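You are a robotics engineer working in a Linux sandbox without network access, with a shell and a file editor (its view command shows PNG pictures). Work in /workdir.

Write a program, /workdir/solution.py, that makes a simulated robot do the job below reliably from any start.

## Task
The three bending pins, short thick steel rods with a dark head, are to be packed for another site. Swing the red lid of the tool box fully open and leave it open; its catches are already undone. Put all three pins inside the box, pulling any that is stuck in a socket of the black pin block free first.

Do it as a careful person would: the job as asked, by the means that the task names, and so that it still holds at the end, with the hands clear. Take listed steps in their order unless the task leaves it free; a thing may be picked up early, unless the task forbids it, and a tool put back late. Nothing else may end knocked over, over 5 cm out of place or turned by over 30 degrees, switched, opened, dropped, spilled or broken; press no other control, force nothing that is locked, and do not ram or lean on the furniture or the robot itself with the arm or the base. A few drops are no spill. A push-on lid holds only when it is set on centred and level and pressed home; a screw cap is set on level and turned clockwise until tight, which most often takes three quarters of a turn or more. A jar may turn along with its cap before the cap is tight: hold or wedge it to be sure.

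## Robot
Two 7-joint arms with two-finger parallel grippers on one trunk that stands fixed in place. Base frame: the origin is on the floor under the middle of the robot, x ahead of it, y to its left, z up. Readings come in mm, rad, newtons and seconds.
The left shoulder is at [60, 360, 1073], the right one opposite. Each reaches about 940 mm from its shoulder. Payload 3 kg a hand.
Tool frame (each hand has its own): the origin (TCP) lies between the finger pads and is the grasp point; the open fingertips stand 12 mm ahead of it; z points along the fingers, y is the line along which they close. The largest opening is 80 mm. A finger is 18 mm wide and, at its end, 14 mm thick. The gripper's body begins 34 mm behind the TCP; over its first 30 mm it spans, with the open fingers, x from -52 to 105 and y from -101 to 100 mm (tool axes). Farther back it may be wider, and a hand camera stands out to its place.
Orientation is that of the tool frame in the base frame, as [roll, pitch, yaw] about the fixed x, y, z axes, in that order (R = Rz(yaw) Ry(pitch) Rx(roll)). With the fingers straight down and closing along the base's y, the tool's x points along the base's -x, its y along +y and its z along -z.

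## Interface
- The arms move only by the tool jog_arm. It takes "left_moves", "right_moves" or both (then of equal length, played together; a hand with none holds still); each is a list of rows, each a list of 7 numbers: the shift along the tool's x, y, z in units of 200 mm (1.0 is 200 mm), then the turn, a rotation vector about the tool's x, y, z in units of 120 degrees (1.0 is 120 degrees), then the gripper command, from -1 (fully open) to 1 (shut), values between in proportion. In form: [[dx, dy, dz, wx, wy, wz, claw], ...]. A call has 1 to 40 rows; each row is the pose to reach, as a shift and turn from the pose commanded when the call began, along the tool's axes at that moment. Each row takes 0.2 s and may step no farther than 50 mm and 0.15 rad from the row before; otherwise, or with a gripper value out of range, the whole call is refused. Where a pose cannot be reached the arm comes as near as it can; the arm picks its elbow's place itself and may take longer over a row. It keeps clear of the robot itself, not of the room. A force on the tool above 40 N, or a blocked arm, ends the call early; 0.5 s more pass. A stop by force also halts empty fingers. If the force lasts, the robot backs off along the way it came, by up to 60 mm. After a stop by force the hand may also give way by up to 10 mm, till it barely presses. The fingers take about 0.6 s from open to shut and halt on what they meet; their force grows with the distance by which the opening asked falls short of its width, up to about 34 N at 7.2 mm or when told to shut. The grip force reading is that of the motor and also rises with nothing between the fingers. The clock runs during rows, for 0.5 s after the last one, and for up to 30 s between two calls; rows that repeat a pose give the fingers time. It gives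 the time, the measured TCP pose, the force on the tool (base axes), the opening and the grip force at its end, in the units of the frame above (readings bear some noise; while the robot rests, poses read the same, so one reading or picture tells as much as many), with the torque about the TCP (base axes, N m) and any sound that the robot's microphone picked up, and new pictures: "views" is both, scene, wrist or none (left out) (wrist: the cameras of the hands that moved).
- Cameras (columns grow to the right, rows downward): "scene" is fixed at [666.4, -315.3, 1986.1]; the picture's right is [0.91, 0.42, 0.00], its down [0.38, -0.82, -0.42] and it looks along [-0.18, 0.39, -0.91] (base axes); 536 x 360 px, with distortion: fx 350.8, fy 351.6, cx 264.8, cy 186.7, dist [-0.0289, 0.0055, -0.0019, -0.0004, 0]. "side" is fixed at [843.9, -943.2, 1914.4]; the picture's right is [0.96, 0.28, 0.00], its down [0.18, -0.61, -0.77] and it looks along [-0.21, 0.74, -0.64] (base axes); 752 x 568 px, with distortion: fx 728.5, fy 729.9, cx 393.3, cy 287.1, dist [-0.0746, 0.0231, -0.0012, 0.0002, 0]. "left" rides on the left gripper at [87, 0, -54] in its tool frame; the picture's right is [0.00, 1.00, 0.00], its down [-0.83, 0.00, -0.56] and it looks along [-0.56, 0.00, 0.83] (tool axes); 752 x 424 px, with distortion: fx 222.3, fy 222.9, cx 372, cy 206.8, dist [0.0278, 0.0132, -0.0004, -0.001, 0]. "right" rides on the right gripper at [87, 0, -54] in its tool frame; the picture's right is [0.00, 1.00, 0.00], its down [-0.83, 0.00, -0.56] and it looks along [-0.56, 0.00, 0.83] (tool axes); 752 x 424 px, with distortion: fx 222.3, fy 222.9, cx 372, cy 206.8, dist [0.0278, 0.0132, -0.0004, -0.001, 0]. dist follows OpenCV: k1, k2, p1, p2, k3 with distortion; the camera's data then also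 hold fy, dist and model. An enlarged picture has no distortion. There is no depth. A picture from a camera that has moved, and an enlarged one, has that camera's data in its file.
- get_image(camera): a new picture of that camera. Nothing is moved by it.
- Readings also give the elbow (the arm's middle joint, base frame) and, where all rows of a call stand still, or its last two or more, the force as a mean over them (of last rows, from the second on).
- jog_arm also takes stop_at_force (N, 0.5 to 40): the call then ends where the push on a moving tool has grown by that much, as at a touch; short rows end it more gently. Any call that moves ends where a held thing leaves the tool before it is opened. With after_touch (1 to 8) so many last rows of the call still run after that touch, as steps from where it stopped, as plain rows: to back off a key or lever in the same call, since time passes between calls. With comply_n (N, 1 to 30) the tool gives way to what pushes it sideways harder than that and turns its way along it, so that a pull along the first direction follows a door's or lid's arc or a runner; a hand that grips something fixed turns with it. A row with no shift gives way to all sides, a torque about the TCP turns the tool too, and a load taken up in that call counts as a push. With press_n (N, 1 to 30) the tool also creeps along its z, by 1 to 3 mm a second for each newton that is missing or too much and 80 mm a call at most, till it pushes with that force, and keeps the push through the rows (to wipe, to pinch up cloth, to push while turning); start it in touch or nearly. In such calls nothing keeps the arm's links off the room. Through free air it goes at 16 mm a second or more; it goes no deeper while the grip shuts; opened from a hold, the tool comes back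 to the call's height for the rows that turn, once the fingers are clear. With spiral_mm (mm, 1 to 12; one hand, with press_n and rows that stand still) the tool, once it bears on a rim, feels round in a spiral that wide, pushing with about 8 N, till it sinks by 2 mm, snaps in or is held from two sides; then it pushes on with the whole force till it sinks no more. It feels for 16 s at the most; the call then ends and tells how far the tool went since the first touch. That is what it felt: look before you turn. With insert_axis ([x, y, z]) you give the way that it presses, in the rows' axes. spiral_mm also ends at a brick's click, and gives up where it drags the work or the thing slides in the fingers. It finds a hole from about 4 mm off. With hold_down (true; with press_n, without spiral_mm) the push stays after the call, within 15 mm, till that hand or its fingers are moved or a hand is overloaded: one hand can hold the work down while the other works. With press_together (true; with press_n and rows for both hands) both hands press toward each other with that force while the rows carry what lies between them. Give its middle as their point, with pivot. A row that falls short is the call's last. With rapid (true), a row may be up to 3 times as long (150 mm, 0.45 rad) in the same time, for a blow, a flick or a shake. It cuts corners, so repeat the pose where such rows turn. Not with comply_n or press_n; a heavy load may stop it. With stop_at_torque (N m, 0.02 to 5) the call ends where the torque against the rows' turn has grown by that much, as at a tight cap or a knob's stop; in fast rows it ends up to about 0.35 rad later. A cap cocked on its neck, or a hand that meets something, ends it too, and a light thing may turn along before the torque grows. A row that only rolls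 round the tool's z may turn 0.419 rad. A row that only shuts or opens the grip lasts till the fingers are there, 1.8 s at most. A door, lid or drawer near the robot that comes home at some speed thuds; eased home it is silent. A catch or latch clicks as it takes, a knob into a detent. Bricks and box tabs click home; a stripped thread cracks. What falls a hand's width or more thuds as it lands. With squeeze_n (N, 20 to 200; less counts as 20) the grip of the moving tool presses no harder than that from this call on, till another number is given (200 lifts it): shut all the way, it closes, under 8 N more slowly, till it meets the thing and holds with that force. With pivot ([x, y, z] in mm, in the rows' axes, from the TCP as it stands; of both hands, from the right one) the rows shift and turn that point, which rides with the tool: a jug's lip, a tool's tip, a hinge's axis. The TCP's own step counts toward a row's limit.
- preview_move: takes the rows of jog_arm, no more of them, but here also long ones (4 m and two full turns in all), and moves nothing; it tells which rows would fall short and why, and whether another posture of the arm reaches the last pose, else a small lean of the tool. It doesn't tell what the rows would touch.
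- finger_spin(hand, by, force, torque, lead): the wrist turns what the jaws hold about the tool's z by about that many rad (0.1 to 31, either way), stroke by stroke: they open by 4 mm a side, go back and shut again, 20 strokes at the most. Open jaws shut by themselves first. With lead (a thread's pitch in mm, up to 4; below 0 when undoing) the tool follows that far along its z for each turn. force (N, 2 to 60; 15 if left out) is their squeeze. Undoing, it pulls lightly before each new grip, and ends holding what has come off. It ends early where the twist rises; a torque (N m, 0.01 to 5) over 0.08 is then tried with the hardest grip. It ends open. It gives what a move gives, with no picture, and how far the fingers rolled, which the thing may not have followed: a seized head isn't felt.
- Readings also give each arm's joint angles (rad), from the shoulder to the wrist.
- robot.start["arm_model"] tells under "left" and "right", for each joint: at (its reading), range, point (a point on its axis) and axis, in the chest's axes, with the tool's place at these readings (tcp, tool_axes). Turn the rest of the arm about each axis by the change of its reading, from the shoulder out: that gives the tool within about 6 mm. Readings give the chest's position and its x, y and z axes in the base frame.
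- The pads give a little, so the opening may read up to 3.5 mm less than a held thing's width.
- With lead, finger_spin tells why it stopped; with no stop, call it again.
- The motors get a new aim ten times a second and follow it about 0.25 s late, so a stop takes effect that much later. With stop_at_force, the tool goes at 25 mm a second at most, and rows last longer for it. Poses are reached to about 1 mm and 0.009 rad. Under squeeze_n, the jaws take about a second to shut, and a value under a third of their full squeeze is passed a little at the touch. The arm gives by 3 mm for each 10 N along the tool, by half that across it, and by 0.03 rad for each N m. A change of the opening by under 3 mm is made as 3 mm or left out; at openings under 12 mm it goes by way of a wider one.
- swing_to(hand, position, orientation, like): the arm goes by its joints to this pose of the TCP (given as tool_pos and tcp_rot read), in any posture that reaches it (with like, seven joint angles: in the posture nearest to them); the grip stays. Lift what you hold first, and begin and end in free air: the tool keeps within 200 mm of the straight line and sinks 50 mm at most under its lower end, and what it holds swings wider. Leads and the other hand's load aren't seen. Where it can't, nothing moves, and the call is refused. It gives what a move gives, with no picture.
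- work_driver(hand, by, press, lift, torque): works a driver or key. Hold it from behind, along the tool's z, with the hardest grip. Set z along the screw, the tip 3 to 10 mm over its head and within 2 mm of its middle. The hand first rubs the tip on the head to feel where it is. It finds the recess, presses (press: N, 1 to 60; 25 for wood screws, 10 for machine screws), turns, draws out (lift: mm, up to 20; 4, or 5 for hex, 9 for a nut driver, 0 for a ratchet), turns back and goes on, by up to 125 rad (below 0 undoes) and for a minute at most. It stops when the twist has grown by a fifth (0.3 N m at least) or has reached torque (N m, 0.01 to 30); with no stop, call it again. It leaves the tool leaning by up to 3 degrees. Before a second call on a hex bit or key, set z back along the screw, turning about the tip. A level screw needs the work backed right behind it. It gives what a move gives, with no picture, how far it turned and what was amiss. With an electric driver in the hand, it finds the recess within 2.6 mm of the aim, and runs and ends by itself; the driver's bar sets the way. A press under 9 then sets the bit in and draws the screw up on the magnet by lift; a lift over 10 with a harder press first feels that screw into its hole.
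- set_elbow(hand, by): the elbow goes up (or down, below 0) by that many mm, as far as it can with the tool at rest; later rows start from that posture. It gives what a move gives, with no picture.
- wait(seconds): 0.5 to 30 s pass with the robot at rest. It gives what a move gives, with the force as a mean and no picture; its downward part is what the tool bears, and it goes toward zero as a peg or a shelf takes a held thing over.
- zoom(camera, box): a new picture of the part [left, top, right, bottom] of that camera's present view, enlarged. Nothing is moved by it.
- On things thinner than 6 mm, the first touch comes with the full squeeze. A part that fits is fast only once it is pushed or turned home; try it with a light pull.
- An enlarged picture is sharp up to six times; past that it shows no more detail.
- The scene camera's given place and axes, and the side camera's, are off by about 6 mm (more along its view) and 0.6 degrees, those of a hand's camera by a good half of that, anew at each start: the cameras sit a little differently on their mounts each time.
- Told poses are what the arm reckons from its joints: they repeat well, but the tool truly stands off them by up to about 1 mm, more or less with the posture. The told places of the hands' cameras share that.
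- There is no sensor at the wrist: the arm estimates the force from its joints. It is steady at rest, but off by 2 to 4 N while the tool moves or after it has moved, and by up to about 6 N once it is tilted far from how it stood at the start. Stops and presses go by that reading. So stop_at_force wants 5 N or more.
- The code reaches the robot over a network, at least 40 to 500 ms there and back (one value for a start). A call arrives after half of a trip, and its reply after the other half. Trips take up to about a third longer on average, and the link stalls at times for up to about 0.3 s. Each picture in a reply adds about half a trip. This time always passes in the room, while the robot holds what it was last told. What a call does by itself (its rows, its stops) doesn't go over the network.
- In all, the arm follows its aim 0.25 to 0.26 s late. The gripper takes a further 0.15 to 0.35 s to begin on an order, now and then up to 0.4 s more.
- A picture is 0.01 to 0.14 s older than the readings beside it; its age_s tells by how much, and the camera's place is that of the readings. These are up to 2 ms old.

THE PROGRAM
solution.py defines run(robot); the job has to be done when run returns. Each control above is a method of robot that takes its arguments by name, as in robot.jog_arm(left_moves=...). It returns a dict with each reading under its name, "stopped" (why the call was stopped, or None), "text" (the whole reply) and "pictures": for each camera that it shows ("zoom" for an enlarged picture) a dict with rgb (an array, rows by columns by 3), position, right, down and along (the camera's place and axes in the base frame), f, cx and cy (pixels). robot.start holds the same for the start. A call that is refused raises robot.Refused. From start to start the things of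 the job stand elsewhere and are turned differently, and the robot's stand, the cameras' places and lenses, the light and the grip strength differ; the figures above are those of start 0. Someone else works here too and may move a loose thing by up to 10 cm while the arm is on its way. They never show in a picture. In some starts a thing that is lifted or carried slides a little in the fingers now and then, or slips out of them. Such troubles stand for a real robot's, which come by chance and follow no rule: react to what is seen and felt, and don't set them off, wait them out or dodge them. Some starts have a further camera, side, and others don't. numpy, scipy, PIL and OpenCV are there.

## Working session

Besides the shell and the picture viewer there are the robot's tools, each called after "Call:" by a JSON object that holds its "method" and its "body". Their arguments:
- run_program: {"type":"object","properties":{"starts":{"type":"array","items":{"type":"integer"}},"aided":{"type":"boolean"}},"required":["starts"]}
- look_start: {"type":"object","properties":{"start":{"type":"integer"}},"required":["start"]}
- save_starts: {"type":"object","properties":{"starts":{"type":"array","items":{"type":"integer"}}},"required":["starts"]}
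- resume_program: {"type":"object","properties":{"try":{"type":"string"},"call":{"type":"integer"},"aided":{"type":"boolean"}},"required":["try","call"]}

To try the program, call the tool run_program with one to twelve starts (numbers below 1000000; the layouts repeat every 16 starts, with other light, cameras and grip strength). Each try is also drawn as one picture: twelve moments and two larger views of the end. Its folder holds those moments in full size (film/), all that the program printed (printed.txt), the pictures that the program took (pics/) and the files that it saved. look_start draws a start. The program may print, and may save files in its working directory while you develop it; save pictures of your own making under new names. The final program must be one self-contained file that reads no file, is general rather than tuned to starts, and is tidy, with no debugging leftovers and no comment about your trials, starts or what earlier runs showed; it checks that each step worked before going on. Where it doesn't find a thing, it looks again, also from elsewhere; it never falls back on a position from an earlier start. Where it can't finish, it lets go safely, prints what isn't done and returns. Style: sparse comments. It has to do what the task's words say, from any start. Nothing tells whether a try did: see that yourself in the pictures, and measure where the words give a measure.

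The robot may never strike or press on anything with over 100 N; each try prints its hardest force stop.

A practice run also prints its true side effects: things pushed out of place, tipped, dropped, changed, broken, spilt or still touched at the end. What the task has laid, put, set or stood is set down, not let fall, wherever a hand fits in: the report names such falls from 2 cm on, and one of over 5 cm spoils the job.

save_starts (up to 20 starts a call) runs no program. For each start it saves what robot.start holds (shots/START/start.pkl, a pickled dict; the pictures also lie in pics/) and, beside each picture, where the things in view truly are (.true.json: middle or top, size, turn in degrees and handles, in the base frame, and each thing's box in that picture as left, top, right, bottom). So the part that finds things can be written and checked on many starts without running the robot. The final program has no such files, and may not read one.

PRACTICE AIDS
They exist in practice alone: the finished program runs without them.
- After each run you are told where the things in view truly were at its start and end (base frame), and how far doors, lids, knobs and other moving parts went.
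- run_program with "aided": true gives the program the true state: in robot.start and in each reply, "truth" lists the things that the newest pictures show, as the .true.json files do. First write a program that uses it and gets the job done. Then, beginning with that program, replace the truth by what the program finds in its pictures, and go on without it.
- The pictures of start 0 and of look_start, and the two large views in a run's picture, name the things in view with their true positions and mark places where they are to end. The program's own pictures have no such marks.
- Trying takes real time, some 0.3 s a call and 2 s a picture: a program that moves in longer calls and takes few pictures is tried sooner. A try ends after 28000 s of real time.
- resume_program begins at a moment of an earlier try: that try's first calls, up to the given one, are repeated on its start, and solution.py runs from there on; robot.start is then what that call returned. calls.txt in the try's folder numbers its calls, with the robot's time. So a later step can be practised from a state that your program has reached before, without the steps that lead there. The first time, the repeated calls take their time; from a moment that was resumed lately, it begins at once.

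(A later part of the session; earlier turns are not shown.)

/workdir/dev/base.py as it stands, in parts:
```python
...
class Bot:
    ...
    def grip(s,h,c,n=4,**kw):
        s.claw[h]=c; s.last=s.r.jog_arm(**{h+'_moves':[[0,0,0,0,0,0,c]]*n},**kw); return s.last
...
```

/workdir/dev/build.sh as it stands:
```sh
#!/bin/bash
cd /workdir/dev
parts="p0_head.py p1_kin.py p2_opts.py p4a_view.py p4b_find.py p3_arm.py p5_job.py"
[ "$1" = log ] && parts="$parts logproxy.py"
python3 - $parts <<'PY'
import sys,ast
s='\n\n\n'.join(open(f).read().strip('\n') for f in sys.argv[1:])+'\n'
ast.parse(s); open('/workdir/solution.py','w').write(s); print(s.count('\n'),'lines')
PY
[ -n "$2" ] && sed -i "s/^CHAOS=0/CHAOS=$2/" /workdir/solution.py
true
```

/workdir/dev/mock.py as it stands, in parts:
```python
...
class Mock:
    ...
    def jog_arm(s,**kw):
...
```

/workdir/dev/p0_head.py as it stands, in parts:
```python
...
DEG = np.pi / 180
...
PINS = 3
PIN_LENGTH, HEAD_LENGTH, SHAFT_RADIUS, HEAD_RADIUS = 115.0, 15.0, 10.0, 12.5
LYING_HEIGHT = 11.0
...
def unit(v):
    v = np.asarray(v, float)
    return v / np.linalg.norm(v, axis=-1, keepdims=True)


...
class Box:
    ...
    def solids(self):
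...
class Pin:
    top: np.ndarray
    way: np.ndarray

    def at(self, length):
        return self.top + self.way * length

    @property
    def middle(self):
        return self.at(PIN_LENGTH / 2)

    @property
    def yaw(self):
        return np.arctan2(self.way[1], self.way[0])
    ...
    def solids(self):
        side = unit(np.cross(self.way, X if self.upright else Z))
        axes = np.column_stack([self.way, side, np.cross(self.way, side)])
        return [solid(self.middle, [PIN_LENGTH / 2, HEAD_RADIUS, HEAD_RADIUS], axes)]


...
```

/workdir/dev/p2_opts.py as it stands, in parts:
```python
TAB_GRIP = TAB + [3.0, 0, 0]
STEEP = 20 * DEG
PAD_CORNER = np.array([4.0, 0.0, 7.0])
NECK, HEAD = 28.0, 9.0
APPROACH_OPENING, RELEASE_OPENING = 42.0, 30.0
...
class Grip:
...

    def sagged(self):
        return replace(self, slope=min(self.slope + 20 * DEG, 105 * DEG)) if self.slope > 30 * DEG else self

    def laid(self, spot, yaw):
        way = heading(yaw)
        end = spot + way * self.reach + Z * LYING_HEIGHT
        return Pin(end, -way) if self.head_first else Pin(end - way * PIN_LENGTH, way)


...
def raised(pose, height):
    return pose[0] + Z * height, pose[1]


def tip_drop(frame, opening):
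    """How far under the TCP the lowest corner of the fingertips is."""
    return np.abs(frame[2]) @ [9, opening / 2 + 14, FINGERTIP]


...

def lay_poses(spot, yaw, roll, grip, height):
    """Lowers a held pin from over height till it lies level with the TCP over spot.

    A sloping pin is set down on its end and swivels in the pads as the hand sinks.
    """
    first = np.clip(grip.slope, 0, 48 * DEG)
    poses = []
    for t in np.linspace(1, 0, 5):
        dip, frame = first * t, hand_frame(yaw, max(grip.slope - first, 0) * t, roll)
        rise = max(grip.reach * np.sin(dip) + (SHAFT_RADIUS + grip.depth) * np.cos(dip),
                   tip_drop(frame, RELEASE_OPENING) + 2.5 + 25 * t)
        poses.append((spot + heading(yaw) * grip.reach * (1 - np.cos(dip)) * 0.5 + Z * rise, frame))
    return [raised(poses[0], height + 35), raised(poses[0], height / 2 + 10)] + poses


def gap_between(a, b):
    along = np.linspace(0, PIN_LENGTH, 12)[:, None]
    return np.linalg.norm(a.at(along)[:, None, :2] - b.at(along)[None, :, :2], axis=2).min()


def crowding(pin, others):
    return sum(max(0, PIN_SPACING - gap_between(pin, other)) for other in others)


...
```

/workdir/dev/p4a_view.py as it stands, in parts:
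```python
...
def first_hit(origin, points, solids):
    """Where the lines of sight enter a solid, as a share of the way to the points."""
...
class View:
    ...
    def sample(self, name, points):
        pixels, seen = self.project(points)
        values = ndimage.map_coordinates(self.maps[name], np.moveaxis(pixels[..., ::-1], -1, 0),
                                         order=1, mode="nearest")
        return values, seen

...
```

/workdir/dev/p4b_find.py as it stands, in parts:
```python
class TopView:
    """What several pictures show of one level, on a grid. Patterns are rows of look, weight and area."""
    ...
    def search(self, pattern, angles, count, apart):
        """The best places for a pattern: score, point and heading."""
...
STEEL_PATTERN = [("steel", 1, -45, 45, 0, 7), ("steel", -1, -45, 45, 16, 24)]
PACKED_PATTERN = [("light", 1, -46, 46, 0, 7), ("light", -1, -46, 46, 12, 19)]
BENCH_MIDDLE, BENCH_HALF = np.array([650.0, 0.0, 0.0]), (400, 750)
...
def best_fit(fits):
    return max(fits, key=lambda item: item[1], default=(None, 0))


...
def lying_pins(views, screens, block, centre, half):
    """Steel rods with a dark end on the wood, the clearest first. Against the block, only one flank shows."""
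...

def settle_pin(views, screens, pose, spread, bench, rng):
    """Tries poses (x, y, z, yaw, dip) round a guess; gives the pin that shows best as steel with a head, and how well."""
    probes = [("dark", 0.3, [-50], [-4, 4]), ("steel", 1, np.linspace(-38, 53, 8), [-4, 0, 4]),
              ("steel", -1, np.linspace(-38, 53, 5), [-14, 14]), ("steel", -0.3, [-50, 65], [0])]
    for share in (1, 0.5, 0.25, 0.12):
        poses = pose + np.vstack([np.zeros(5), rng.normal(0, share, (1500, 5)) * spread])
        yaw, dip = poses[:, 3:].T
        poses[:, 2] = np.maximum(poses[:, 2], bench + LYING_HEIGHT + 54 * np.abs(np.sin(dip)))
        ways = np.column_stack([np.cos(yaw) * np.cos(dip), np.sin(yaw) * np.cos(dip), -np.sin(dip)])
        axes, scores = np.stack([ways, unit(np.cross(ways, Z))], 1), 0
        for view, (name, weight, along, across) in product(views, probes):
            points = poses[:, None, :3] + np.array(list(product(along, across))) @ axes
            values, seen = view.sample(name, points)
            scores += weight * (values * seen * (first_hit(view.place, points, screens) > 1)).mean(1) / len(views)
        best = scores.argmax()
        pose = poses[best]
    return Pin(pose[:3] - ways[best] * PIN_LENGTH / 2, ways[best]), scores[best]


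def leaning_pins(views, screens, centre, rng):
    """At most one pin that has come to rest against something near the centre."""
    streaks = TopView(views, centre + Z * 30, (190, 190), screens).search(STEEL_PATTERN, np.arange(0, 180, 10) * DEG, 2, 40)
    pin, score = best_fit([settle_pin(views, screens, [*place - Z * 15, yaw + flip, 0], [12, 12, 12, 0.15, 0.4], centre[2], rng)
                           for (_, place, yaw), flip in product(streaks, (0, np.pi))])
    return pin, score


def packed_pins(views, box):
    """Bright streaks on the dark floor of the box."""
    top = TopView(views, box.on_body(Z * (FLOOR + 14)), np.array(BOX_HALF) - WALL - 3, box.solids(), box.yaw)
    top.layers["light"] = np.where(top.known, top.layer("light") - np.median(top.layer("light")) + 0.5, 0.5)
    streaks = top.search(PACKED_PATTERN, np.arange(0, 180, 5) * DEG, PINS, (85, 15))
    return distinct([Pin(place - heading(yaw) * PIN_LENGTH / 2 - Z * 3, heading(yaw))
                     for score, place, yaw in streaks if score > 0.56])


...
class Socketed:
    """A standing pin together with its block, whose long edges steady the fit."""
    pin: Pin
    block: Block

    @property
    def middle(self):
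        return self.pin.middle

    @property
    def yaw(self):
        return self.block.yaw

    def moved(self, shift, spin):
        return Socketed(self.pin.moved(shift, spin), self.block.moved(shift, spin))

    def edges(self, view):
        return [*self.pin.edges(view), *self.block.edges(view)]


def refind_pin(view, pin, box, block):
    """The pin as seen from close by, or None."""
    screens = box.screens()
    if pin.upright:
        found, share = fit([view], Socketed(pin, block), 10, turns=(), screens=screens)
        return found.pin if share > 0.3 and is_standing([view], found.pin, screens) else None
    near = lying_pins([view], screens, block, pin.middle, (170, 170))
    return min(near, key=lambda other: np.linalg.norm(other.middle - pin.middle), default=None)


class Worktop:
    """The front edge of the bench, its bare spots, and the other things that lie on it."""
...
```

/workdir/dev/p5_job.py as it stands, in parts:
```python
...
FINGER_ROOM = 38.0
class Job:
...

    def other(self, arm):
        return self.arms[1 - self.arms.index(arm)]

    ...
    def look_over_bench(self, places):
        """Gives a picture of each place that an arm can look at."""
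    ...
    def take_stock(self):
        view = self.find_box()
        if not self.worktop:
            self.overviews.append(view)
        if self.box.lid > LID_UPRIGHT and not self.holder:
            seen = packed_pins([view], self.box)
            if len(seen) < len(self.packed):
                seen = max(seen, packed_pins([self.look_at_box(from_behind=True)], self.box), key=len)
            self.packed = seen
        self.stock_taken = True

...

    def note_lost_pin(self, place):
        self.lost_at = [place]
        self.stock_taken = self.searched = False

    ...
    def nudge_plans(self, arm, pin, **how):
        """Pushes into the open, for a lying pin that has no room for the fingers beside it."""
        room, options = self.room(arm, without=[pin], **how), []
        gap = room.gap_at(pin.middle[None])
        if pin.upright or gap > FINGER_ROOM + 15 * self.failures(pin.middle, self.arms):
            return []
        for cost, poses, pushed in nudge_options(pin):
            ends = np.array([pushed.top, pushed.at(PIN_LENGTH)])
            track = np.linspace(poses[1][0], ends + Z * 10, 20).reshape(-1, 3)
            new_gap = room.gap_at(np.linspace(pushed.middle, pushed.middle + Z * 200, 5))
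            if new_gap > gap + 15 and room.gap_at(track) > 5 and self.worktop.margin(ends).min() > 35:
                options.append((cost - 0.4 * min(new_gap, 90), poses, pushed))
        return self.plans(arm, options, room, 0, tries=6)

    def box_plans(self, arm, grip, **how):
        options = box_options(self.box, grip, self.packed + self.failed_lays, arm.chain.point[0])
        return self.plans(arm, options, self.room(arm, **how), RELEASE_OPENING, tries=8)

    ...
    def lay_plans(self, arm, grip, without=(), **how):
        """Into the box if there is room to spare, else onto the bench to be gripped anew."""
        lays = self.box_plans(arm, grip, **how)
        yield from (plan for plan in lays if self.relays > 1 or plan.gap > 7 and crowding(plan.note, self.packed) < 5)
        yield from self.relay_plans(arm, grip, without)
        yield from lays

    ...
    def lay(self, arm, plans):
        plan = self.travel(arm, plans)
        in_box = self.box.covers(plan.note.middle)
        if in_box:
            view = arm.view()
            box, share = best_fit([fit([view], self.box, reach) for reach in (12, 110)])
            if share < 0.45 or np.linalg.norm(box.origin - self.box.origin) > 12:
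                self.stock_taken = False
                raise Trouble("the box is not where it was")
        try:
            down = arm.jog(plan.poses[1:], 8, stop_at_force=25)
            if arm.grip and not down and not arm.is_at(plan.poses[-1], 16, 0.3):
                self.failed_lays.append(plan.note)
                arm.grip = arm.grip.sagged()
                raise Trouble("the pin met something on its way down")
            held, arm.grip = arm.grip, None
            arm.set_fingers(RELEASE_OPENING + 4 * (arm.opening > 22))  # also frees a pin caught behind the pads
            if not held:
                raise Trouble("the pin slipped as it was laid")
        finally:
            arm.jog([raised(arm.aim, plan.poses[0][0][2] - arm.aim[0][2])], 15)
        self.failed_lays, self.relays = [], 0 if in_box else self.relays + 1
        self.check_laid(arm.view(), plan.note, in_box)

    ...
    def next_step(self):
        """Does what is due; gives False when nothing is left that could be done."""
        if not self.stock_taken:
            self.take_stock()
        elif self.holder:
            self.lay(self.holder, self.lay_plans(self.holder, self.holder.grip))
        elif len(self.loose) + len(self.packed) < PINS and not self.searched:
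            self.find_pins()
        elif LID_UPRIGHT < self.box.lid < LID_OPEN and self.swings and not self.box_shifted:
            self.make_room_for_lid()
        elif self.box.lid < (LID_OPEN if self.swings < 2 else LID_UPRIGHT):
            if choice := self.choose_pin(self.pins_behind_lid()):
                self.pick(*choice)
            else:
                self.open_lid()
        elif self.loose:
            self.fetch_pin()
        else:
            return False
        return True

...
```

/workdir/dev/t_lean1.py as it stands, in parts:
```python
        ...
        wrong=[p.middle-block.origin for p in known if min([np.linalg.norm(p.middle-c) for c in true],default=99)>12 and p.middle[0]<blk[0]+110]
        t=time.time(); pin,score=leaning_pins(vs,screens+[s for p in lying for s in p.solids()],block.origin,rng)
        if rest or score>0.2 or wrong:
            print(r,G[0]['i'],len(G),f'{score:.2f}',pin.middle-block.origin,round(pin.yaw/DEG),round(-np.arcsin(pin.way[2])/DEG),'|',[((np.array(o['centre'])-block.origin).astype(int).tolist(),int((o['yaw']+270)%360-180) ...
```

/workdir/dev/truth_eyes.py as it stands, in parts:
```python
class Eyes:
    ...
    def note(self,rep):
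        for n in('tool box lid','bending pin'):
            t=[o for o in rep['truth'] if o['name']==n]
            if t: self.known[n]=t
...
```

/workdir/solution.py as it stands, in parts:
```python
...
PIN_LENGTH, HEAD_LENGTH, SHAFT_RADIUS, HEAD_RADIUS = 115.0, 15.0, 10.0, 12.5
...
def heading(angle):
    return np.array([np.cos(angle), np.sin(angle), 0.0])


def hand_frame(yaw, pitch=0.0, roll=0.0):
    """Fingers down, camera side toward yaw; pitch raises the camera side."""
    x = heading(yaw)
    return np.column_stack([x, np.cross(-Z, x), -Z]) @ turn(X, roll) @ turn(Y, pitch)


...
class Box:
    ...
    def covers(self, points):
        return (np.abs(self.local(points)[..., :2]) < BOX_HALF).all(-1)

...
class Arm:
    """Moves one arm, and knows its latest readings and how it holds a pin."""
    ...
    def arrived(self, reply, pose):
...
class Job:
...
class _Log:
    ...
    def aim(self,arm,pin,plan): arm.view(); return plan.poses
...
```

```bash
cd /workdir/dev && python3 - <<'E'
s=open('p4b_find.py').read()
a=s.index('def settle_pin'); b=s.index('def packed_pins(')
s=s[:a]+'''def settle_pin(views, screens, bench, pose, spread):
    """Tries poses (x, y, z, yaw, dip) round a guess; gives the pin that shows best, and its score."""
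    steps = np.random.default_rng(0).normal(0, spread, (1200, 5))
    for scale in (1, 0.7, 0.45, 0.3, 0.15):
        poses = pose + steps * scale
        yaw, dip = poses[:, 3], poses[:, 4] * (np.abs(poses[:, 4]) > 0.1)
        poses[:, 2] = np.maximum(poses[:, 2], bench + LYING_HEIGHT + 54 * np.abs(np.sin(dip)))
        ways = np.column_stack([np.cos(yaw) * np.cos(dip), np.sin(yaw) * np.cos(dip), -np.sin(dip)])
        axes, scores = np.stack([ways, unit(np.cross(ways, Z))], 1), 0
        for view, (name, weight, along, across) in product(views, PIN_PROBES):
            points = poses[:, None, :3] + np.array(list(product(along, across))) @ axes
            values, seen = view.sample(name, points)
            scores += weight * (values * seen * np.isinf(first_hit(view.place, points, screens))).mean(1)
        best = np.argsort(-scores)[:12]
        pose = poses[best].mean(0)
    way = ways[best[0]]
    return Pin(poses[best[0], :3] - way * PIN_LENGTH / 2, way, stray=True), scores[best[0]] / len(views)


def stray_pin(views, screens, block):
    """A pin that has come to rest against the block or another pin, at any slope; or None."""
    top = TopView(views, block.origin + [-50, 0, 30], (160, 190), screens)
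    for view, weight in zip(views, top.weights):
        weight *= np.isinf(first_hit(view.place, top.points, screens))
    pin, score = best_fit(settle_pin(views, screens, block.origin[2], [*place, yaw + flip, 0], [12, 12, 15, 0.15, 0.4])
                          for _, place, yaw in top.search(STEEL_PATTERN, np.arange(0, 180, 10) * DEG, 2, 40)
                          for flip in (0, np.pi))
    return pin if score > THRESH else None


'''+s[b:]
s=s.replace('''PACKED_PATTERN = ''','''PIN_PROBES = [("dark", 0.3, [-50], [-4, 4]), ("steel", 1, range(-38, 54, 13), [-5, 0, 5]),
              ("steel", -1, range(-38, 54, 22), [-13, 13]), ("steel", -0.3, [-50, 65], [0])]
PACKED_PATTERN = ''')
s=s.replace('''    near = lying_pins([view], screens, block, pin.middle, (170, 170))
''','''    if pin.stray:
        guess = [*pin.middle, pin.yaw, -np.arcsin(pin.way[2])]
        found, score = settle_pin([view], screens, box.origin[2], guess, [4, 4, 0, 0.06, 0])
        return found if score > 0.45 else None
    near = lying_pins([view], screens, block, pin.middle, (170, 170))
''')
s=s.replace('THRESH','0.7')
open('p4b_find.py','w').write(s)
s=open('p0_head.py').read()
s=s.replace('''    top: np.ndarray
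    way: np.ndarray

''','''    top: np.ndarray
    way: np.ndarray
    stray: bool = False

''')
open('p0_head.py','w').write(s)
s=open('t_lean1.py').read()
s=s.replace("BL={","exec(open('/workdir/dev/p4b_find.py').read().replace('return pin if score > 0.7 else None','return pin,score'))\nBL={")
s=s.replace("leaning_pins(vs,screens+[s for p in lying for s in p.solids()],block.origin,rng)","stray_pin(vs,screens+[s for p in lying for s in p.solids()],block)").replace("score>0.2","score>0.3")
open('t_lean1.py','w').write(s)
E
python3 t_lean1.py lean0.pkl pinviews1.pkl > m1.txt 2>&1 & python3 t_lean1.py pinviews0.pkl > m2.txt 2>&1; wait; cat m1.txt m2.txt | cut -c1-200
```

```text
036_start1210 94 3 0.33 [-21.  45.  45.] 99 27 | []   4.4s
036_start1210 118 3 0.47 [-29. -20.  24.] 120 14 | [([-49, 55, 11], -93, 1), ([-74, 46, 11], -92, 1)]   4.0s
036_start1210 143 3 1.18 [-76.  47.  11.] 92 0 | [([-51, 47, 11], -89, 1), ([-76, 46, 11], -90, 1)]   4.3s
036_start1221 46 3 0.32 [-54. -18.  55.] -169 0 | []   4.6s
036_start1221 96 3 0.33 [-54. -61.  40.] -177 -7 | []   4.6s
036_start1221 125 3 0.31 [44. 43. 51.] 5 0 | []   4.6s
036_start1221 148 3 0.31 [-46.  60.  41.] 179 0 | []   4.9s
036_start1232 10 2 0.32 [-22. -31.  60.] -156 -58 | []   3.0s
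036_start1232 79 3 0.30 [-71.  13.  57.] 159 15 | [([30, -24, 37], -138, 30)]   4.3s
036_start1232 112 3 0.31 [-66. -19.  33.] 170 -7 | [([30, -24, 37], -138, 30)]   4.9s
036_start1232 140 3 0.92 [ 38. -24.  37.] 2 29 | [([34, -23, 36], -134, 28)]   4.8s
036_start1232 164 3 0.64 [ 37. -26.  39.] 3 31 | [([34, -23, 36], -134, 28)]   4.7s
036_start1232 198 2 0.96 [ 37. -24.  38.] 3 30 | [([-56, 24, 57], 155, 90), ([34, -23, 36], -134, 28)]   2.9s
026_start1140 56 3 1.04 [-37.  37.  37.] 157 29 | [([-33, 36, 36], -20, 28)]   5.2s
026_start1140 67 3 0.96 [-31.  35.  35.] 159 19 | [([-33, 36, 36], -20, 28)]   4.8s
026_start1140 76 3 0.90 [-35.  33.  35.] 153 21 | [([-33, 36, 36], -20, 28)]   5.0s
026_start1140 107 3 1.07 [-32.  36.  39.] 161 24 | [([-33, 36, 36], -20, 28)]   4.4s
026_start1140 115 3 0.98 [-34.  36.  35.] 158 22 | [([-33, 36, 36], -20, 28)]   4.4s
026_start1140 145 3 1.26 [-33.  36.  34.] 158 25 | [([-33, 36, 36], -20, 28)]   4.4s
026_start1140 155 3 1.08 [-31.  36.  39.] 161 25 | [([-33, 36, 36], -20, 28)]   4.4s
026_start1140 163 3 0.99 [-33.  36.  34.] 157 22 | [([-33, 36, 36], -20, 28)]   4.5s
026_start1140 195 3 1.23 [-34.  36.  38.] 157 29 | [([-33, 36, 36], -20, 28)]   4.5s
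026_start1136 10 2 0.37 [ 17. -50.  37.] 3 -12 | []   3.2s
026_start1136 77 2 0.32 [19. 32. 29.] 21 16 | []   3.1s
026_start1136 95 3 0.64 [-6. 37. 41.] 74 34 | [([-12, 53, 90], 92, 55)]   4.3s
026_start1136 116 3 0.75 [ 4. 42. 48.] 53 7 | [([-12, 53, 90], 92, 55)]   4.4s
026_start1136 124 3 0.52 [26. 34. 27.] 42 0 | [([-12, 53, 90], 92, 55)]   4.2s
026_start1137 78 2 0.31 [33. 44. 34.] 35 -25 | []   3.2s
026_start1142 112 3 0.31 [20. 20. 35.] 28 -25 | []   4.6s
009_start211 74 2 0.32 [-10.  15.  58.] 179 -61 | []   3.3s
010_start219 55 2 0.32 [10. 31. 23.] 34 13 | []   3.7s
010_start221 8 2 0.34 [-2. 17. 66.] 180 -87 | []   3.5s
010_start223 8 2 0.33 [21. 21. 35.] 23 27 | []   4.0s
011_start230 143 2 0.33 [-42. -22.  65.] 53 63 | []   3.0s
011_start237 8 2 0.32 [ 7. 27. 26.] 11 16 | []   3.3s
011_start246 9 2 0.33 [-12. -25.  52.] -163 -50 | []   3.8s
012_start248 9 2 0.32 [20. 25. 30.] 17 -15 | []   2.9s
018_start1056 8 2 0.41 [-10. -22.  70.] -162 -77 | []   3.0s
018_start8 9 2 0.32 [22. 30. 24.] 15 -12 | []   3.4s
009_start208 9 2 0.33 [  1. -16.  39.] 8 31 | []   3.1s
009_start214 115 2 0.31 [-101.  -13.   49.] 155 39 | []   3.5s
010_start220 8 2 0.35 [-22.  27.  59.] 172 -50 | []   3.7s
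011_start224 10 2 0.33 [-10. -25.  56.] -158 -57 | []   3.1s
011_start224 86 2 0.32 [ 6. 37. 26.] 61 -12 | []   2.9s
011_start229 8 2 0.32 [-9. 23. 64.] -180 -78 | []   3.4s
011_start243 98 2 0.33 [23. 31. 18.] 41 0 | []   3.0s
012_start253 9 2 0.32 [-13.  25.  65.] -177 -71 | []   3.0s
018_start1054 9 2 0.32 [12. 25. 21.] 20 11 | []   3.3s
018_start1057 55 2 0.31 [ 22. -64.  28.] 0 -7 | []   3.5s
018_start1057 87 3 0.35 [-59. 169.  21.] 82 7 | []   4.5s
018_start1085 9 2 0.32 [-14.  17.  61.] 178 -68 | []   3.3s
018_start239 8 2 0.32 [ 9. 25. 23.] 8 7 | []   3.9s
```

```bash
cd /workdir/dev && python3 - <<'E'
s=open('p4b_find.py').read()
a=s.index('def stray_pin'); b=s.index('def packed_pins(')
s=s[:a]+'''def stray_pin(views, screens, block):
    """A pin that has come to rest against the block or another pin, at any slope; or None."""
    found = []
    for height in (30, 70):
        top = TopView(views, block.origin + [-50, 0, height], (160, 190))
        for view, weight in zip(views, top.weights):
            weight *= np.isinf(first_hit(view.place, top.points, screens))
        for _, place, yaw in top.search(STEEL_PATTERN, np.arange(0, 180, 10) * DEG, 2, 40):
            found += [settle_pin(views, screens, block.origin[2], [*place, yaw + flip, 0], [12, 12, 15, 0.15, 0.4])
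                      for flip in (0, np.pi)]
    pin, score = best_fit(found)
    return pin if score > 0.6 else None


'''+s[b:]
open('p4b_find.py','w').write(s)
s=open('t_lean1.py').read()
s=s.replace("score > 0.7 else","score > 0.6 else").replace("score>0.3","score>0.4")
open('t_lean1.py','w').write(s)

s=open('p5_job.py').read()
old='''        if not self.worktop:
            self.worktop = Worktop(self.overviews + views, self.box, self.loose + [self.block])
'''
new='''        if self.block and self.pins_missing:
            self.find_stray_pins()
'''+old
assert old in s; s=s.replace(old,new)
old='''    def note_lost_pin(self, place):'''
new='''    def find_stray_pins(self):
        views = list(self.look_over_bench([(*self.block.origin[:2], yaw) for yaw in (180, -90, 90)]))
        while len(views) > 1 and self.pins_missing:
            screens = self.box.screens() + [part for pin in self.loose for part in pin.solids()]
            if not (pin := stray_pin(views, screens, self.block)):
                break
            self.loose.append(pin)

'''+old
s=s.replace(old,new)
s=s.replace('''    def other(self, arm):''','''    @property
    def pins_missing(self):
        return len(self.loose) + len(self.packed) < PINS

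    def other(self, arm):''')
s=s.replace("elif len(self.loose) + len(self.packed) < PINS and not self.searched:","elif self.pins_missing and not self.searched:")
s=s.replace("if pin.upright or gap > FINGER_ROOM","if abs(pin.way[2]) > 0.05 or gap > FINGER_ROOM")
s=s.replace("Pushes into the open, for a lying pin","Pushes into the open, for a level pin")
open('p5_job.py','w').write(s)
E
python3 t_lean1.py lean0.pkl  > m1.txt 2>&1 & python3 t_lean1.py pinviews0.pkl > m2.txt 2>&1; wait; cat m1.txt m2.txt | cut -c1-200
```

```text
036_start1210 118 3 0.47 [-29. -20.  24.] 120 14 | [([-49, 55, 11], -93, 1), ([-74, 46, 11], -92, 1)]   8.1s
036_start1210 143 3 1.18 [-76.  47.  11.] 92 0 | [([-51, 47, 11], -89, 1), ([-76, 46, 11], -90, 1)]   7.7s
036_start1232 79 3 0.35 [-12.   1.  73.] -178 -72 | [([30, -24, 37], -138, 30)]   6.9s
036_start1232 112 3 0.31 [10. 20. 47.] 27 14 | [([30, -24, 37], -138, 30)]   7.1s
036_start1232 140 3 0.92 [ 38. -24.  37.] 2 29 | [([34, -23, 36], -134, 28)]   7.3s
036_start1232 164 3 0.64 [ 37. -26.  39.] 3 31 | [([34, -23, 36], -134, 28)]   7.4s
036_start1232 198 2 0.96 [ 37. -24.  38.] 3 30 | [([-56, 24, 57], 155, 90), ([34, -23, 36], -134, 28)]   5.4s
026_start1140 56 3 1.04 [-37.  37.  37.] 157 29 | [([-33, 36, 36], -20, 28)]   10.1s
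026_start1140 67 3 0.96 [-31.  35.  35.] 160 17 | [([-33, 36, 36], -20, 28)]   9.5s
026_start1140 76 3 0.90 [-35.  33.  35.] 153 21 | [([-33, 36, 36], -20, 28)]   10.0s
026_start1140 107 3 1.07 [-32.  36.  39.] 161 24 | [([-33, 36, 36], -20, 28)]   9.1s
026_start1140 115 3 0.98 [-34.  36.  35.] 158 22 | [([-33, 36, 36], -20, 28)]   9.5s
026_start1140 145 3 1.26 [-33.  36.  34.] 158 25 | [([-33, 36, 36], -20, 28)]   8.5s
026_start1140 155 3 1.08 [-31.  36.  40.] 161 24 | [([-33, 36, 36], -20, 28)]   8.3s
026_start1140 163 3 0.99 [-33.  36.  34.] 157 22 | [([-33, 36, 36], -20, 28)]   7.1s
026_start1140 195 3 1.23 [-34.  36.  38.] 157 28 | [([-33, 36, 36], -20, 28)]   7.6s
026_start1136 10 2 0.44 [40. 22. 30.] 8 -10 | []   6.2s
026_start1136 77 2 0.40 [ -29. -203.   59.] -7 49 | []   6.3s
026_start1136 95 3 0.64 [-6. 37. 41.] 74 34 | [([-12, 53, 90], 92, 55)]   8.6s
026_start1136 116 3 0.78 [-2. 33. 53.] 54 13 | [([-12, 53, 90], 92, 55)]   8.8s
026_start1136 124 3 0.71 [-8. 24. 55.] 41 9 | [([-12, 53, 90], 92, 55)]   9.0s
010_start222 130 2 0.42 [ -91. -218.   79.] 175 10 | []   6.1s
```

```bash
cd /workdir/dev && ./build.sh log
```

```text
1755 lines
```

Call:
{"method": "resume_program", "body": {"try": "030_start314", "call": 100, "aided": true}}

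```text
start 314: the program ran to its end; ended at 472 s after 105 calls; force stops 0; side effects: none; picture: runs/037_start314/film.png
truly, at the start (base frame, mm): tool box lid middle [577.0, 237.0, 1067.0], turned to -0.0 degrees (shut 0.0, open 105.0); bending pin middle [748.0, -180.0, 965.0], turned 0.0 degrees; tool box middle [577.0, 236.0, 963.0], turned -156.0 degrees; bending pin middle [748.0, -80.0, 965.0], turned 0.0 degrees; bending pin middle [570.0, -267.0, 910.0], turned 0.0 degrees; right tool box catch middle [421.0, 310.0, 986.0], turned to 90.0 degrees (shut 0.0, open 90.0); left tool box catch middle [625.0, 403.0, 986.0], turned to 90.0 degrees (shut 0.0, open 90.0)
truly, at the end (base frame, mm): tool box lid middle [649.0, 74.0, 1118.0], turned to 105.0 degrees (shut 0.0, open 105.0); bending pin middle [517.0, 205.0, 915.0], turned 46.0 degrees; tool box middle [577.0, 236.0, 963.0], turned -156.0 degrees; bending pin middle [647.0, 258.0, 915.0], turned -156.0 degrees; bending pin middle [607.0, 222.0, 915.0], turned 24.0 degrees; vice jaw middle [408.0, 510.0, 970.0], slid to -0.0 (shut 0.0, open 80.0); vice screw bar middle [333.0, 510.0, 946.0], turned to -0.0 degrees (shut 0.0, open 200.0); right tool box catch middle [421.0, 311.0, 986.0], turned to 90.0 degrees (shut 0.0, open 90.0)
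truly, parts that move: tool box lid turns from 0 (shut) to 105 (open) degrees: -0 at the start, -0 to 105 on the way, 105 at the end; right tool box catch turns from 0 (shut) to 90 (open) degrees: 90 at the start, 90 to 90 on the way, 90 at the end; left tool box catch turns from 0 (shut) to 90 (open) degrees: 90 at the start, 90 to 90 on the way, 90 at the end; vice jaw slides from 0 (shut) to 80 (open) mm: -0 at the start, -0 to -0 on the way, -0 at the end; anti-spatter spray bottle trigger turns from 0 (shut) to 20 (open) degrees: -0 at the start, -0 to -0 on the way, -0 at the end; vice screw bar turns from 0 (shut) to 200 (open) degrees: -0 at the start, -0 to -0 on the way, -0 at the end; left workbench drawer slides from 0 (shut) to 415 (open) mm: 0 at the start, 0 to 0 on the way, 0 at the end; right workbench drawer slides from 0 (shut) to 415 (open) mm: 0 at the start, 0 to 0 on the way, 0 at the end
resumed ['chest position', 'chest axes', 'arm_model']
Done: the lid is open and the pins are in the box
```

```bash
cd /workdir/dev && cat > droop.py <<'E'
_osw=Arm.swing; _olay=Job.lay; _st={}
def _sw(self,posture):
    r=_osw(self,posture)
    if self.grip and self.grip.slope>40*DEG and _st.get('todo') is self.grip and self.robot.rnd.random()<0.4 and self.pose[0][2]>1080:
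        _st['todo']=None; h=self.side
        self.robot.jog_arm(**{h+'_moves':[[0]*6+[1-21.5/40]]*4}); rep=self.robot.jog_arm(**{h+'_moves':[[0]*6+[1]]*6})
        print('droop at pitch',round(np.degrees(np.arcsin(self.pose[1][2,0]))),rep[h+'_opening'])
        self.arrived(rep,self.aim)
    return r
_op=Job.pick
def _pick(self,arm,pin):
    _op(self,arm,pin); _st['todo']=arm.grip
Arm.swing=_sw; Job.pick=_pick
E
./build.sh log && cat droop.py >> ../solution.py
```

```text
1755 lines
```

Call:
{"method": "run_program", "body": {"starts": [1213,1218,1227,1220], "aided": true}}

```text
start 1213: the program ran to its end; ended at 455 s after 202 calls; force stops 0; side effects: none; picture: runs/038_start1213/film.png
truly, at the start (base frame, mm): tool box lid middle [621.0, 146.0, 1067.0], turned to -0.0 degrees (shut 0.0, open 105.0); bending pin middle [798.0, -180.0, 965.0], turned 0.0 degrees; tool box middle [621.0, 145.0, 963.0], turned -177.0 degrees; bending pin middle [798.0, -80.0, 965.0], turned 0.0 degrees; bending pin middle [620.0, -267.0, 910.0], turned 0.0 degrees
truly, at the end (base frame, mm): tool box lid middle [628.0, -32.0, 1118.0], turned to 105.0 degrees (shut 0.0, open 105.0); bending pin middle [667.0, 154.0, 915.0], turned -177.0 degrees; tool box middle [621.0, 145.0, 963.0], turned -178.0 degrees; bending pin middle [602.0, 166.0, 915.0], turned 5.0 degrees; bending pin middle [552.0, 164.0, 915.0], turned 3.0 degrees; vice screw bar middle [383.0, 510.0, 946.0], turned to -0.0 degrees (shut 0.0, open 200.0); vice jaw middle [458.0, 510.0, 970.0], slid to -0.0 (shut 0.0, open 80.0)
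truly, parts that move: tool box lid turns from 0 (shut) to 105 (open) degrees: -0 at the start, -0 to 105 on the way, 105 at the end; right tool box catch turns from 0 (shut) to 90 (open) degrees: 90 at the start, 90 to 90 on the way, 90 at the end; left tool box catch turns from 0 (shut) to 90 (open) degrees: 90 at the start, 90 to 90 on the way, 90 at the end; vice jaw slides from 0 (shut) to 80 (open) mm: -0 at the start, -0 to -0 on the way, -0 at the end; vice screw bar turns from 0 (shut) to 200 (open) degrees: -0 at the start, -0 to -0 on the way, -0 at the end; anti-spatter spray bottle trigger turns from 0 (shut) to 20 (open) degrees: -0 at the start, -0 to -0 on the way, -0 at the end
droop at pitch -11 0.0
Trouble: the pin slipped out of the fingers
droop at pitch 3 0.0
Trouble: the pin slipped out of the fingers
Trouble: the hand met something on its way to the pin
Done: the lid is open and the pins are in the box

start 1218: the program ran to its end; ended at 394 s after 140 calls; force stops 0; side effects: pin on the floor; picture: runs/038_start1218/film.png
truly, at the start (base frame, mm): tool box lid middle [511.0, 193.0, 1067.0], turned to -0.0 degrees (shut 0.0, open 105.0); bending pin middle [698.0, -180.0, 965.0], turned 0.0 degrees; tool box middle [513.0, 193.0, 963.0], turned -110.0 degrees; bending pin middle [698.0, -80.0, 965.0], turned 0.0 degrees; bending pin middle [520.0, -267.0, 910.0], turned 0.0 degrees
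truly, at the end (base frame, mm): tool box lid middle [680.0, 132.0, 1118.0], turned to 105.0 degrees (shut 0.0, open 105.0); bending pin middle [510.0, 162.0, 915.0], turned 68.0 degrees; tool box middle [514.0, 194.0, 963.0], turned -110.0 degrees; bending pin middle [94.0, -371.0, 11.0], turned -92.0 degrees; bending pin middle [467.0, 133.0, 915.0], turned 69.0 degrees; vice jaw middle [358.0, 510.0, 970.0], slid to -0.0 (shut 0.0, open 80.0); vice screw bar middle [283.0, 510.0, 946.0], turned to -0.0 degrees (shut 0.0, open 200.0); left tool box catch middle [429.0, 345.0, 986.0], turned to 90.0 degrees (shut 0.0, open 90.0)
truly, parts that move: tool box lid turns from 0 (shut) to 105 (open) degrees: -0 at the start, -0 to 105 on the way, 105 at the end; right tool box catch turns from 0 (shut) to 90 (open) degrees: 90 at the start, 90 to 90 on the way, 90 at the end; left tool box catch turns from 0 (shut) to 90 (open) degrees: 90 at the start, 90 to 90 on the way, 90 at the end; vice jaw slides from 0 (shut) to 80 (open) mm: -0 at the start, -0 to -0 on the way, -0 at the end; vice screw bar turns from 0 (shut) to 200 (open) degrees: -0 at the start, -0 to -0 on the way, -0 at the end; left workbench drawer slides from 0 (shut) to 415 (open) mm: 0 at the start, 0 to 0 on the way, 0 at the end; anti-spatter spray bottle trigger turns from 0 (shut) to 20 (open) degrees: -0 at the start, -0 to -0 on the way, -0 at the end; right workbench drawer slides from 0 (shut) to 415 (open) mm: 0 at the start, 0 to 0 on the way, 0 at the end
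droop at pitch -9 22.2
droop at pitch -8 22.0
Trouble: the pin met something on its way down
Trouble: the pin slipped out of the fingers
Not done: only 2 of the 3 pins are in the box

start 1227: the program ran to its end; ended at 210 s after 91 calls; force stops 0; side effects: pin was dropped, not set down; bending pin was let fall 16 cm into its place; picture: runs/038_start1227/film.png
truly, at the start (base frame, mm): tool box lid middle [508.0, 107.0, 1067.0], turned to -0.0 degrees (shut 0.0, open 105.0); bending pin middle [748.0, -230.0, 965.0], turned 0.0 degrees; tool box middle [509.0, 107.0, 963.0], turned -88.0 degrees; bending pin middle [748.0, -130.0, 965.0], turned 0.0 degrees; bending pin middle [570.0, -317.0, 910.0], turned 0.0 degrees; left tool box catch middle [374.0, 215.0, 986.0], turned to 90.0 degrees (shut 0.0, open 90.0)
truly, at the end (base frame, mm): tool box lid middle [687.0, 114.0, 1118.0], turned to 105.0 degrees (shut 0.0, open 105.0); bending pin middle [512.0, 82.0, 915.0], turned 92.0 degrees; tool box middle [510.0, 109.0, 963.0], turned -88.0 degrees; bending pin middle [520.0, 5.0, 927.0], turned 69.0 degrees; bending pin middle [493.0, 31.0, 914.0], turned 91.0 degrees; vice jaw middle [408.0, 460.0, 970.0], slid to -0.0 (shut 0.0, open 80.0); vice screw bar middle [333.0, 460.0, 946.0], turned to -0.0 degrees (shut 0.0, open 200.0)
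truly, parts that move: tool box lid turns from 0 (shut) to 105 (open) degrees: -0 at the start, -0 to 105 on the way, 105 at the end; left tool box catch turns from 0 (shut) to 90 (open) degrees: 90 at the start, 90 to 90 on the way, 90 at the end; right tool box catch turns from 0 (shut) to 90 (open) degrees: 90 at the start, 90 to 90 on the way, 90 at the end; vice jaw slides from 0 (shut) to 80 (open) mm: -0 at the start, -0 to -0 on the way, -0 at the end; vice screw bar turns from 0 (shut) to 200 (open) degrees: -0 at the start, -0 to -0 on the way, -0 at the end; left workbench drawer slides from 0 (shut) to 415 (open) mm: 0 at the start, 0 to 0 on the way, 0 at the end; anti-spatter spray bottle trigger turns from 0 (shut) to 20 (open) degrees: -0 at the start, -0 to -0 on the way, -0 at the end; right workbench drawer slides from 0 (shut) to 415 (open) mm: 0 at the start, 0 to 0 on the way, 0 at the end
droop at pitch -10 0.0
Trouble: the pin slipped out of the fingers
Done: the lid is open and the pins are in the box

start 1220: the program ran to its end; ended at 350 s after 149 calls; force stops 0; side effects: none; picture: runs/038_start1220/film.png
truly, at the start (base frame, mm): tool box lid middle [522.0, 226.0, 1067.0], turned to -0.0 degrees (shut 0.0, open 105.0); bending pin middle [698.0, -130.0, 965.0], turned 0.0 degrees; tool box middle [521.0, 226.0, 963.0], turned 66.0 degrees; bending pin middle [698.0, -30.0, 965.0], turned 0.0 degrees; bending pin middle [520.0, -217.0, 910.0], turned 0.0 degrees
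truly, at the end (base frame, mm): tool box lid middle [360.0, 301.0, 1118.0], turned to 105.0 degrees (shut 0.0, open 105.0); bending pin middle [510.0, 151.0, 914.0], turned -113.0 degrees; tool box middle [521.0, 227.0, 963.0], turned 66.0 degrees; bending pin middle [511.0, 203.0, 915.0], turned 64.0 degrees; bending pin middle [563.0, 232.0, 915.0], turned -113.0 degrees; vice jaw middle [358.0, 560.0, 970.0], slid to -0.0 (shut 0.0, open 80.0); vice screw bar middle [283.0, 560.0, 946.0], turned to -0.0 degrees (shut 0.0, open 200.0)
truly, parts that move: tool box lid turns from 0 (shut) to 105 (open) degrees: -0 at the start, -0 to 105 on the way, 105 at the end; left tool box catch turns from 0 (shut) to 90 (open) degrees: 90 at the start, 90 to 90 on the way, 90 at the end; right tool box catch turns from 0 (shut) to 90 (open) degrees: 90 at the start, 90 to 90 on the way, 90 at the end; vice jaw slides from 0 (shut) to 80 (open) mm: -0 at the start, -0 to -0 on the way, -0 at the end; vice screw bar turns from 0 (shut) to 200 (open) degrees: -0 at the start, -0 to -0 on the way, -0 at the end; anti-spatter spray bottle trigger turns from 0 (shut) to 20 (open) degrees: -0 at the start, -0 to -0 on the way, -0 at the end
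droop at pitch -6 18.9
Trouble: the pin met something on its way down
droop at pitch -13 18.9
Trouble: the pin slipped out of the fingers
Done: the lid is open and the pins are in the box
```

```bash
cd /workdir/dev && python3 events.py '038_*' | cut -c1-220; cat showlog.py
```

```text
038_start1213 cpu 67 max 8
   5 l take_stock [(620, -267, 910), (798, -180, 965), (798, -80, 965)]
   45 r lay/travel/_sw LOST [ 774. -195. 1089.] -> [ 774. -195. 1088.] [ 1. -1.  2.] None
   51 l take_stock [(620, -267, 911), (657, -190, 911), (798, -80, 965)]
   72 r find_pins [(562, -164, 910), (620, -267, 911), (798, -80, 965)]
   89 r lay [(552, 163, 1099), (562, -164, 910), (798, -80, 965)]
   93 r lay [(552, 163, 914), (562, -164, 910), (798, -80, 965)]
   110 r lay/travel/_sw ['heard: thud']
   111 r lay/travel/_sw LOST [ 640. -184. 1205.] -> [ 640. -184. 1205.] [ 0. -0.  0.] None
   117 l take_stock [(552, 163, 914), (562, -164, 910), (655, -250, 911)]
   141 r lay [(552, 163, 914), (562, -164, 910), (601, 164, 1104)]
   145 r lay [(552, 163, 914), (562, -164, 910), (603, 166, 915)]
   157 l fetch_pin/_pick/pick  [ 567. -169. 1029.] -> [ 567. -169. 1026.] [ 1. -1. -3.] stopped in row 2 (left hand): the force on the tool changed by as much
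   168 r find_pins [(552, 164, 915), (562, -164, 910), (602, 166, 915)]
   191 l lay [(552, 164, 915), (602, 166, 915), (665, 154, 1094)]
   195 l lay [(552, 164, 915), (602, 166, 915), (667, 154, 915)]
038_start1218 cpu 80 max 9
   4 l take_stock [(520, -267, 910), (698, -180, 965), (698, -80, 965)]
   43 r lay [(466, 131, 1099), (698, -180, 965), (698, -80, 965)]
   47 r lay [(467, 133, 914), (698, -180, 965), (698, -80, 965)]
   63 r lay [(467, 133, 914), (502, 171, 1088), (698, -80, 965)]
   67 r lay [(467, 133, 914), (510, 163, 914), (698, -80, 965)]
   88 r lay [(467, 133, 914), (510, 163, 914), (526, 213, 1070)]
   89 r lay  [ 508.  220. 1134.] -> [ 505.  224. 1021.] [-1. -1. -0.] stopped in row 18 (right hand): the force on the tool changed by as mu
   92 r lay/travel/_sw LOST [ 499.  147. 1112.] -> [ 472.  -25. 1113.] [-1. -0. -1.] stopped (right hand): the held thing left the tool; the commanded pose
   92 r lay/travel/_sw ['heard: thud']
   93 r take_stock/find_box/look_at_box/look/park/travel/_sw ['heard: thud, thud']
   97 l take_stock [(94, -371, 11), (467, 133, 915), (510, 162, 915)]
038_start1220 cpu 54 max 8
   6 l take_stock [(520, -217, 910), (698, -130, 965), (698, -30, 965)]
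   51 r lay [(497, 157, 1098), (520, -217, 910), (698, -30, 965)]
   52 r lay  [ 504.  154. 1134.] -> [508. 153. 994.] [-0. -1.  0.] stopped in row 22 (right hand): the force on the tool changed by as mu
   60 r lay [(520, -217, 910), (582, -90, 911), (698, -30, 965)]
   72 r lay [(511, 151, 1098), (520, -217, 910), (698, -30, 965)]
   76 r lay [(510, 151, 914), (520, -217, 910), (698, -30, 965)]
   92 r lay [(510, 151, 914), (511, 203, 1103), (520, -217, 910)]
   96 r lay [(510, 151, 914), (511, 203, 915), (520, -217, 910)]
   107 r fetch_pin/_pick/pick/pull_free LOST [ 520. -211.  914.] -> [ 520. -211.  952.] [-0. -1. -3.] stopped in row 8 (right hand): the held thing left the tool; the comma
   114 l take_stock [(510, 151, 914), (511, 203, 915), (526, -214, 911)]
   136 r lay [(510, 151, 914), (511, 203, 915), (562, 231, 1103)]
   140 r lay [(510, 151, 914), (511, 203, 915), (563, 232, 915)]
038_start1227 cpu 38 max 10
   3 l take_stock [(570, -317, 910), (748, -230, 965), (748, -130, 965)]
   44 r lay [(492, 30, 1099), (748, -230, 965), (748, -130, 965)]
   48 r lay [(493, 31, 914), (748, -230, 965), (748, -130, 965)]
   64 r lay [(493, 31, 914), (518, 80, 1111), (748, -130, 965)]
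   68 r lay [(493, 31, 914), (512, 82, 915), (748, -130, 965)]
   83 r lay/travel/_sw ['heard: thud, thud']
   84 r lay/travel/_sw LOST [ 510.   34. 1134.] -> [ 510.   34. 1134.] [ 1. -0.  0.] None
   89 l take_stock [(493, 31, 914), (512, 82, 915), (520, 5, 927)]
import pickle,sys,numpy as np,glob
np.set_printoptions(precision=1,suppress=True,linewidth=200)
d=sys.argv[1]; L=pickle.load(open(glob.glob(f'/workdir/runs/{d}/**/log.pkl',recursive=True)[0],'rb'))
a=int(sys.argv[2]) if len(sys.argv)>2 else 0; b=int(sys.argv[3]) if len(sys.argv)>3 else 9999
for i,(name,st,kw,rep,cpu) in enumerate(L['log']):
    if not a<=i<=b: continue
    h=kw.get('hand') or kw.get('camera') or ('left' if 'left_moves' in kw else 'right')
    s=f"{i} {rep.get('clock','')} {name[:4]} {h[0]} {'/'.join(x for x in st.split('/') if x not in('do','jog','swing','g','view'))} cpu{cpu:.1f}"
    if 'refused' in rep: print(s,'REFUSED',rep['refused']); continue
    if h+'_tool_pos' in rep and name not in('get_image','zoom'):
        s+=f" p{np.round(rep[h+'_tool_pos']).astype(int)} F{np.round(rep[h+'_ft_force']).astype(int)} op{rep[h+'_opening']}"
        if name=='swing_to': s+=f" dq{np.abs(np.array(kw['like'])-rep[h+'_joint angles']).max():.2f}"
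        else: s+=f" n{len(kw.get(h+'_moves',[]))}"
    if rep.get('stopped'): s+=' STOP '+str(rep['stopped'])
    s+=' '.join(x for x in rep.get('text','').split('\n') if 'heard' in x.lower())
    if name in('get_image','zoom') and 'truth' in rep: s+=' '+str([[int(v) for v in o['centre']] for o in rep['truth'] if o['name']=='bending pin'])
    print(s)
for n in L['notes']:
    if a<=n[0]<=b: print(*n)
```

```bash
cd /workdir/dev && python3 - <<'E'
s=open('p2_opts.py').read()
old=s[s.index("    def sagged(self):"):s.index("    def laid(self")]
new='''    def sagged(self, frame, height):
        """The grip as it seems to be if the hand was stopped this high: a steep pin has met the floor end on."""
        if self.slope < 30 * DEG or not 70 < height < PIN_LENGTH + 10:
            return self
        return replace(self, slope=80 * DEG + np.arcsin(frame[2, 0]), reach=min(height + 8, PIN_LENGTH - 5))

'''
s=s.replace(old,new)
old=s[s.index("def lay_poses"):s.index("def gap_between")]
new='''def lay_poses(spot, yaw, roll, grip, height):
    """Lowers a held pin from over height till it lies level with the TCP over spot.

    A sloping pin is set down on its end and swivels in the pads as the hand sinks and draws back.
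    """
    pitch = np.clip(grip.slope - SLIDING_DIP, 0, 27 * DEG)
    poses = []
    for t in np.linspace(1, 0, 5):
        dip, frame = max(grip.slope - pitch, 0) * t, hand_frame(yaw, pitch * t, roll)
        rise = max(grip.reach * np.sin(dip) + (SHAFT_RADIUS + grip.depth) * np.cos(dip),
                   tip_drop(frame, RELEASE_OPENING) + 2.5 + 25 * t)
        ahead = grip.reach * (1 - np.cos(dip) + max(np.cos(SLIDING_DIP) - np.cos(dip), 0)) / 2
        poses.append((spot + heading(yaw) * ahead + Z * rise, frame))
    return [raised(poses[0], height + 35), raised(poses[0], height / 2 + 10)] + poses


'''
s=s.replace(old,new)
s=s.replace("STEEP = 20 * DEG\n","STEEP, SLIDING_DIP = 20 * DEG, 48 * DEG\n")
open('p2_opts.py','w').write(s)
s=open('p5_job.py').read()
s=s.replace("arm.grip = arm.grip.sagged()","arm.grip = arm.grip.sagged(arm.aim[1], arm.aim[0][2] - plan.note.top[2] + LYING_HEIGHT)")
old='''        lays = self.box_plans(arm, grip, **how)
        yield from (plan for plan in lays if self.relays > 1 or plan.gap > 7 and crowding(plan.note, self.packed) < 5)
'''
new='''        lays, anyhow = self.box_plans(arm, grip, **how), self.relays > 1 or self.failed_lays
        yield from (plan for plan in lays if anyhow or plan.gap > 7 and crowding(plan.note, self.packed) < 5)
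'''
assert old in s; s=s.replace(old,new)
open('p5_job.py','w').write(s)
s=open('droop.py').read()
s=s.replace("[[0]*6+[1-21.5/40]]*4)","[[0]*6+[1-20.6/40]]*3)").replace("self.robot.rnd.random()<0.4 and self.pose[0][2]>1080","self.pose[1][2,0]>self.robot.rnd.uniform(-0.1,0.3) and self.job.box.covers(self.pose[0])")
open('droop.py','w').write(s)
E
./build.sh log && cat droop.py >> ../solution.py
```

```text
1759 lines
```

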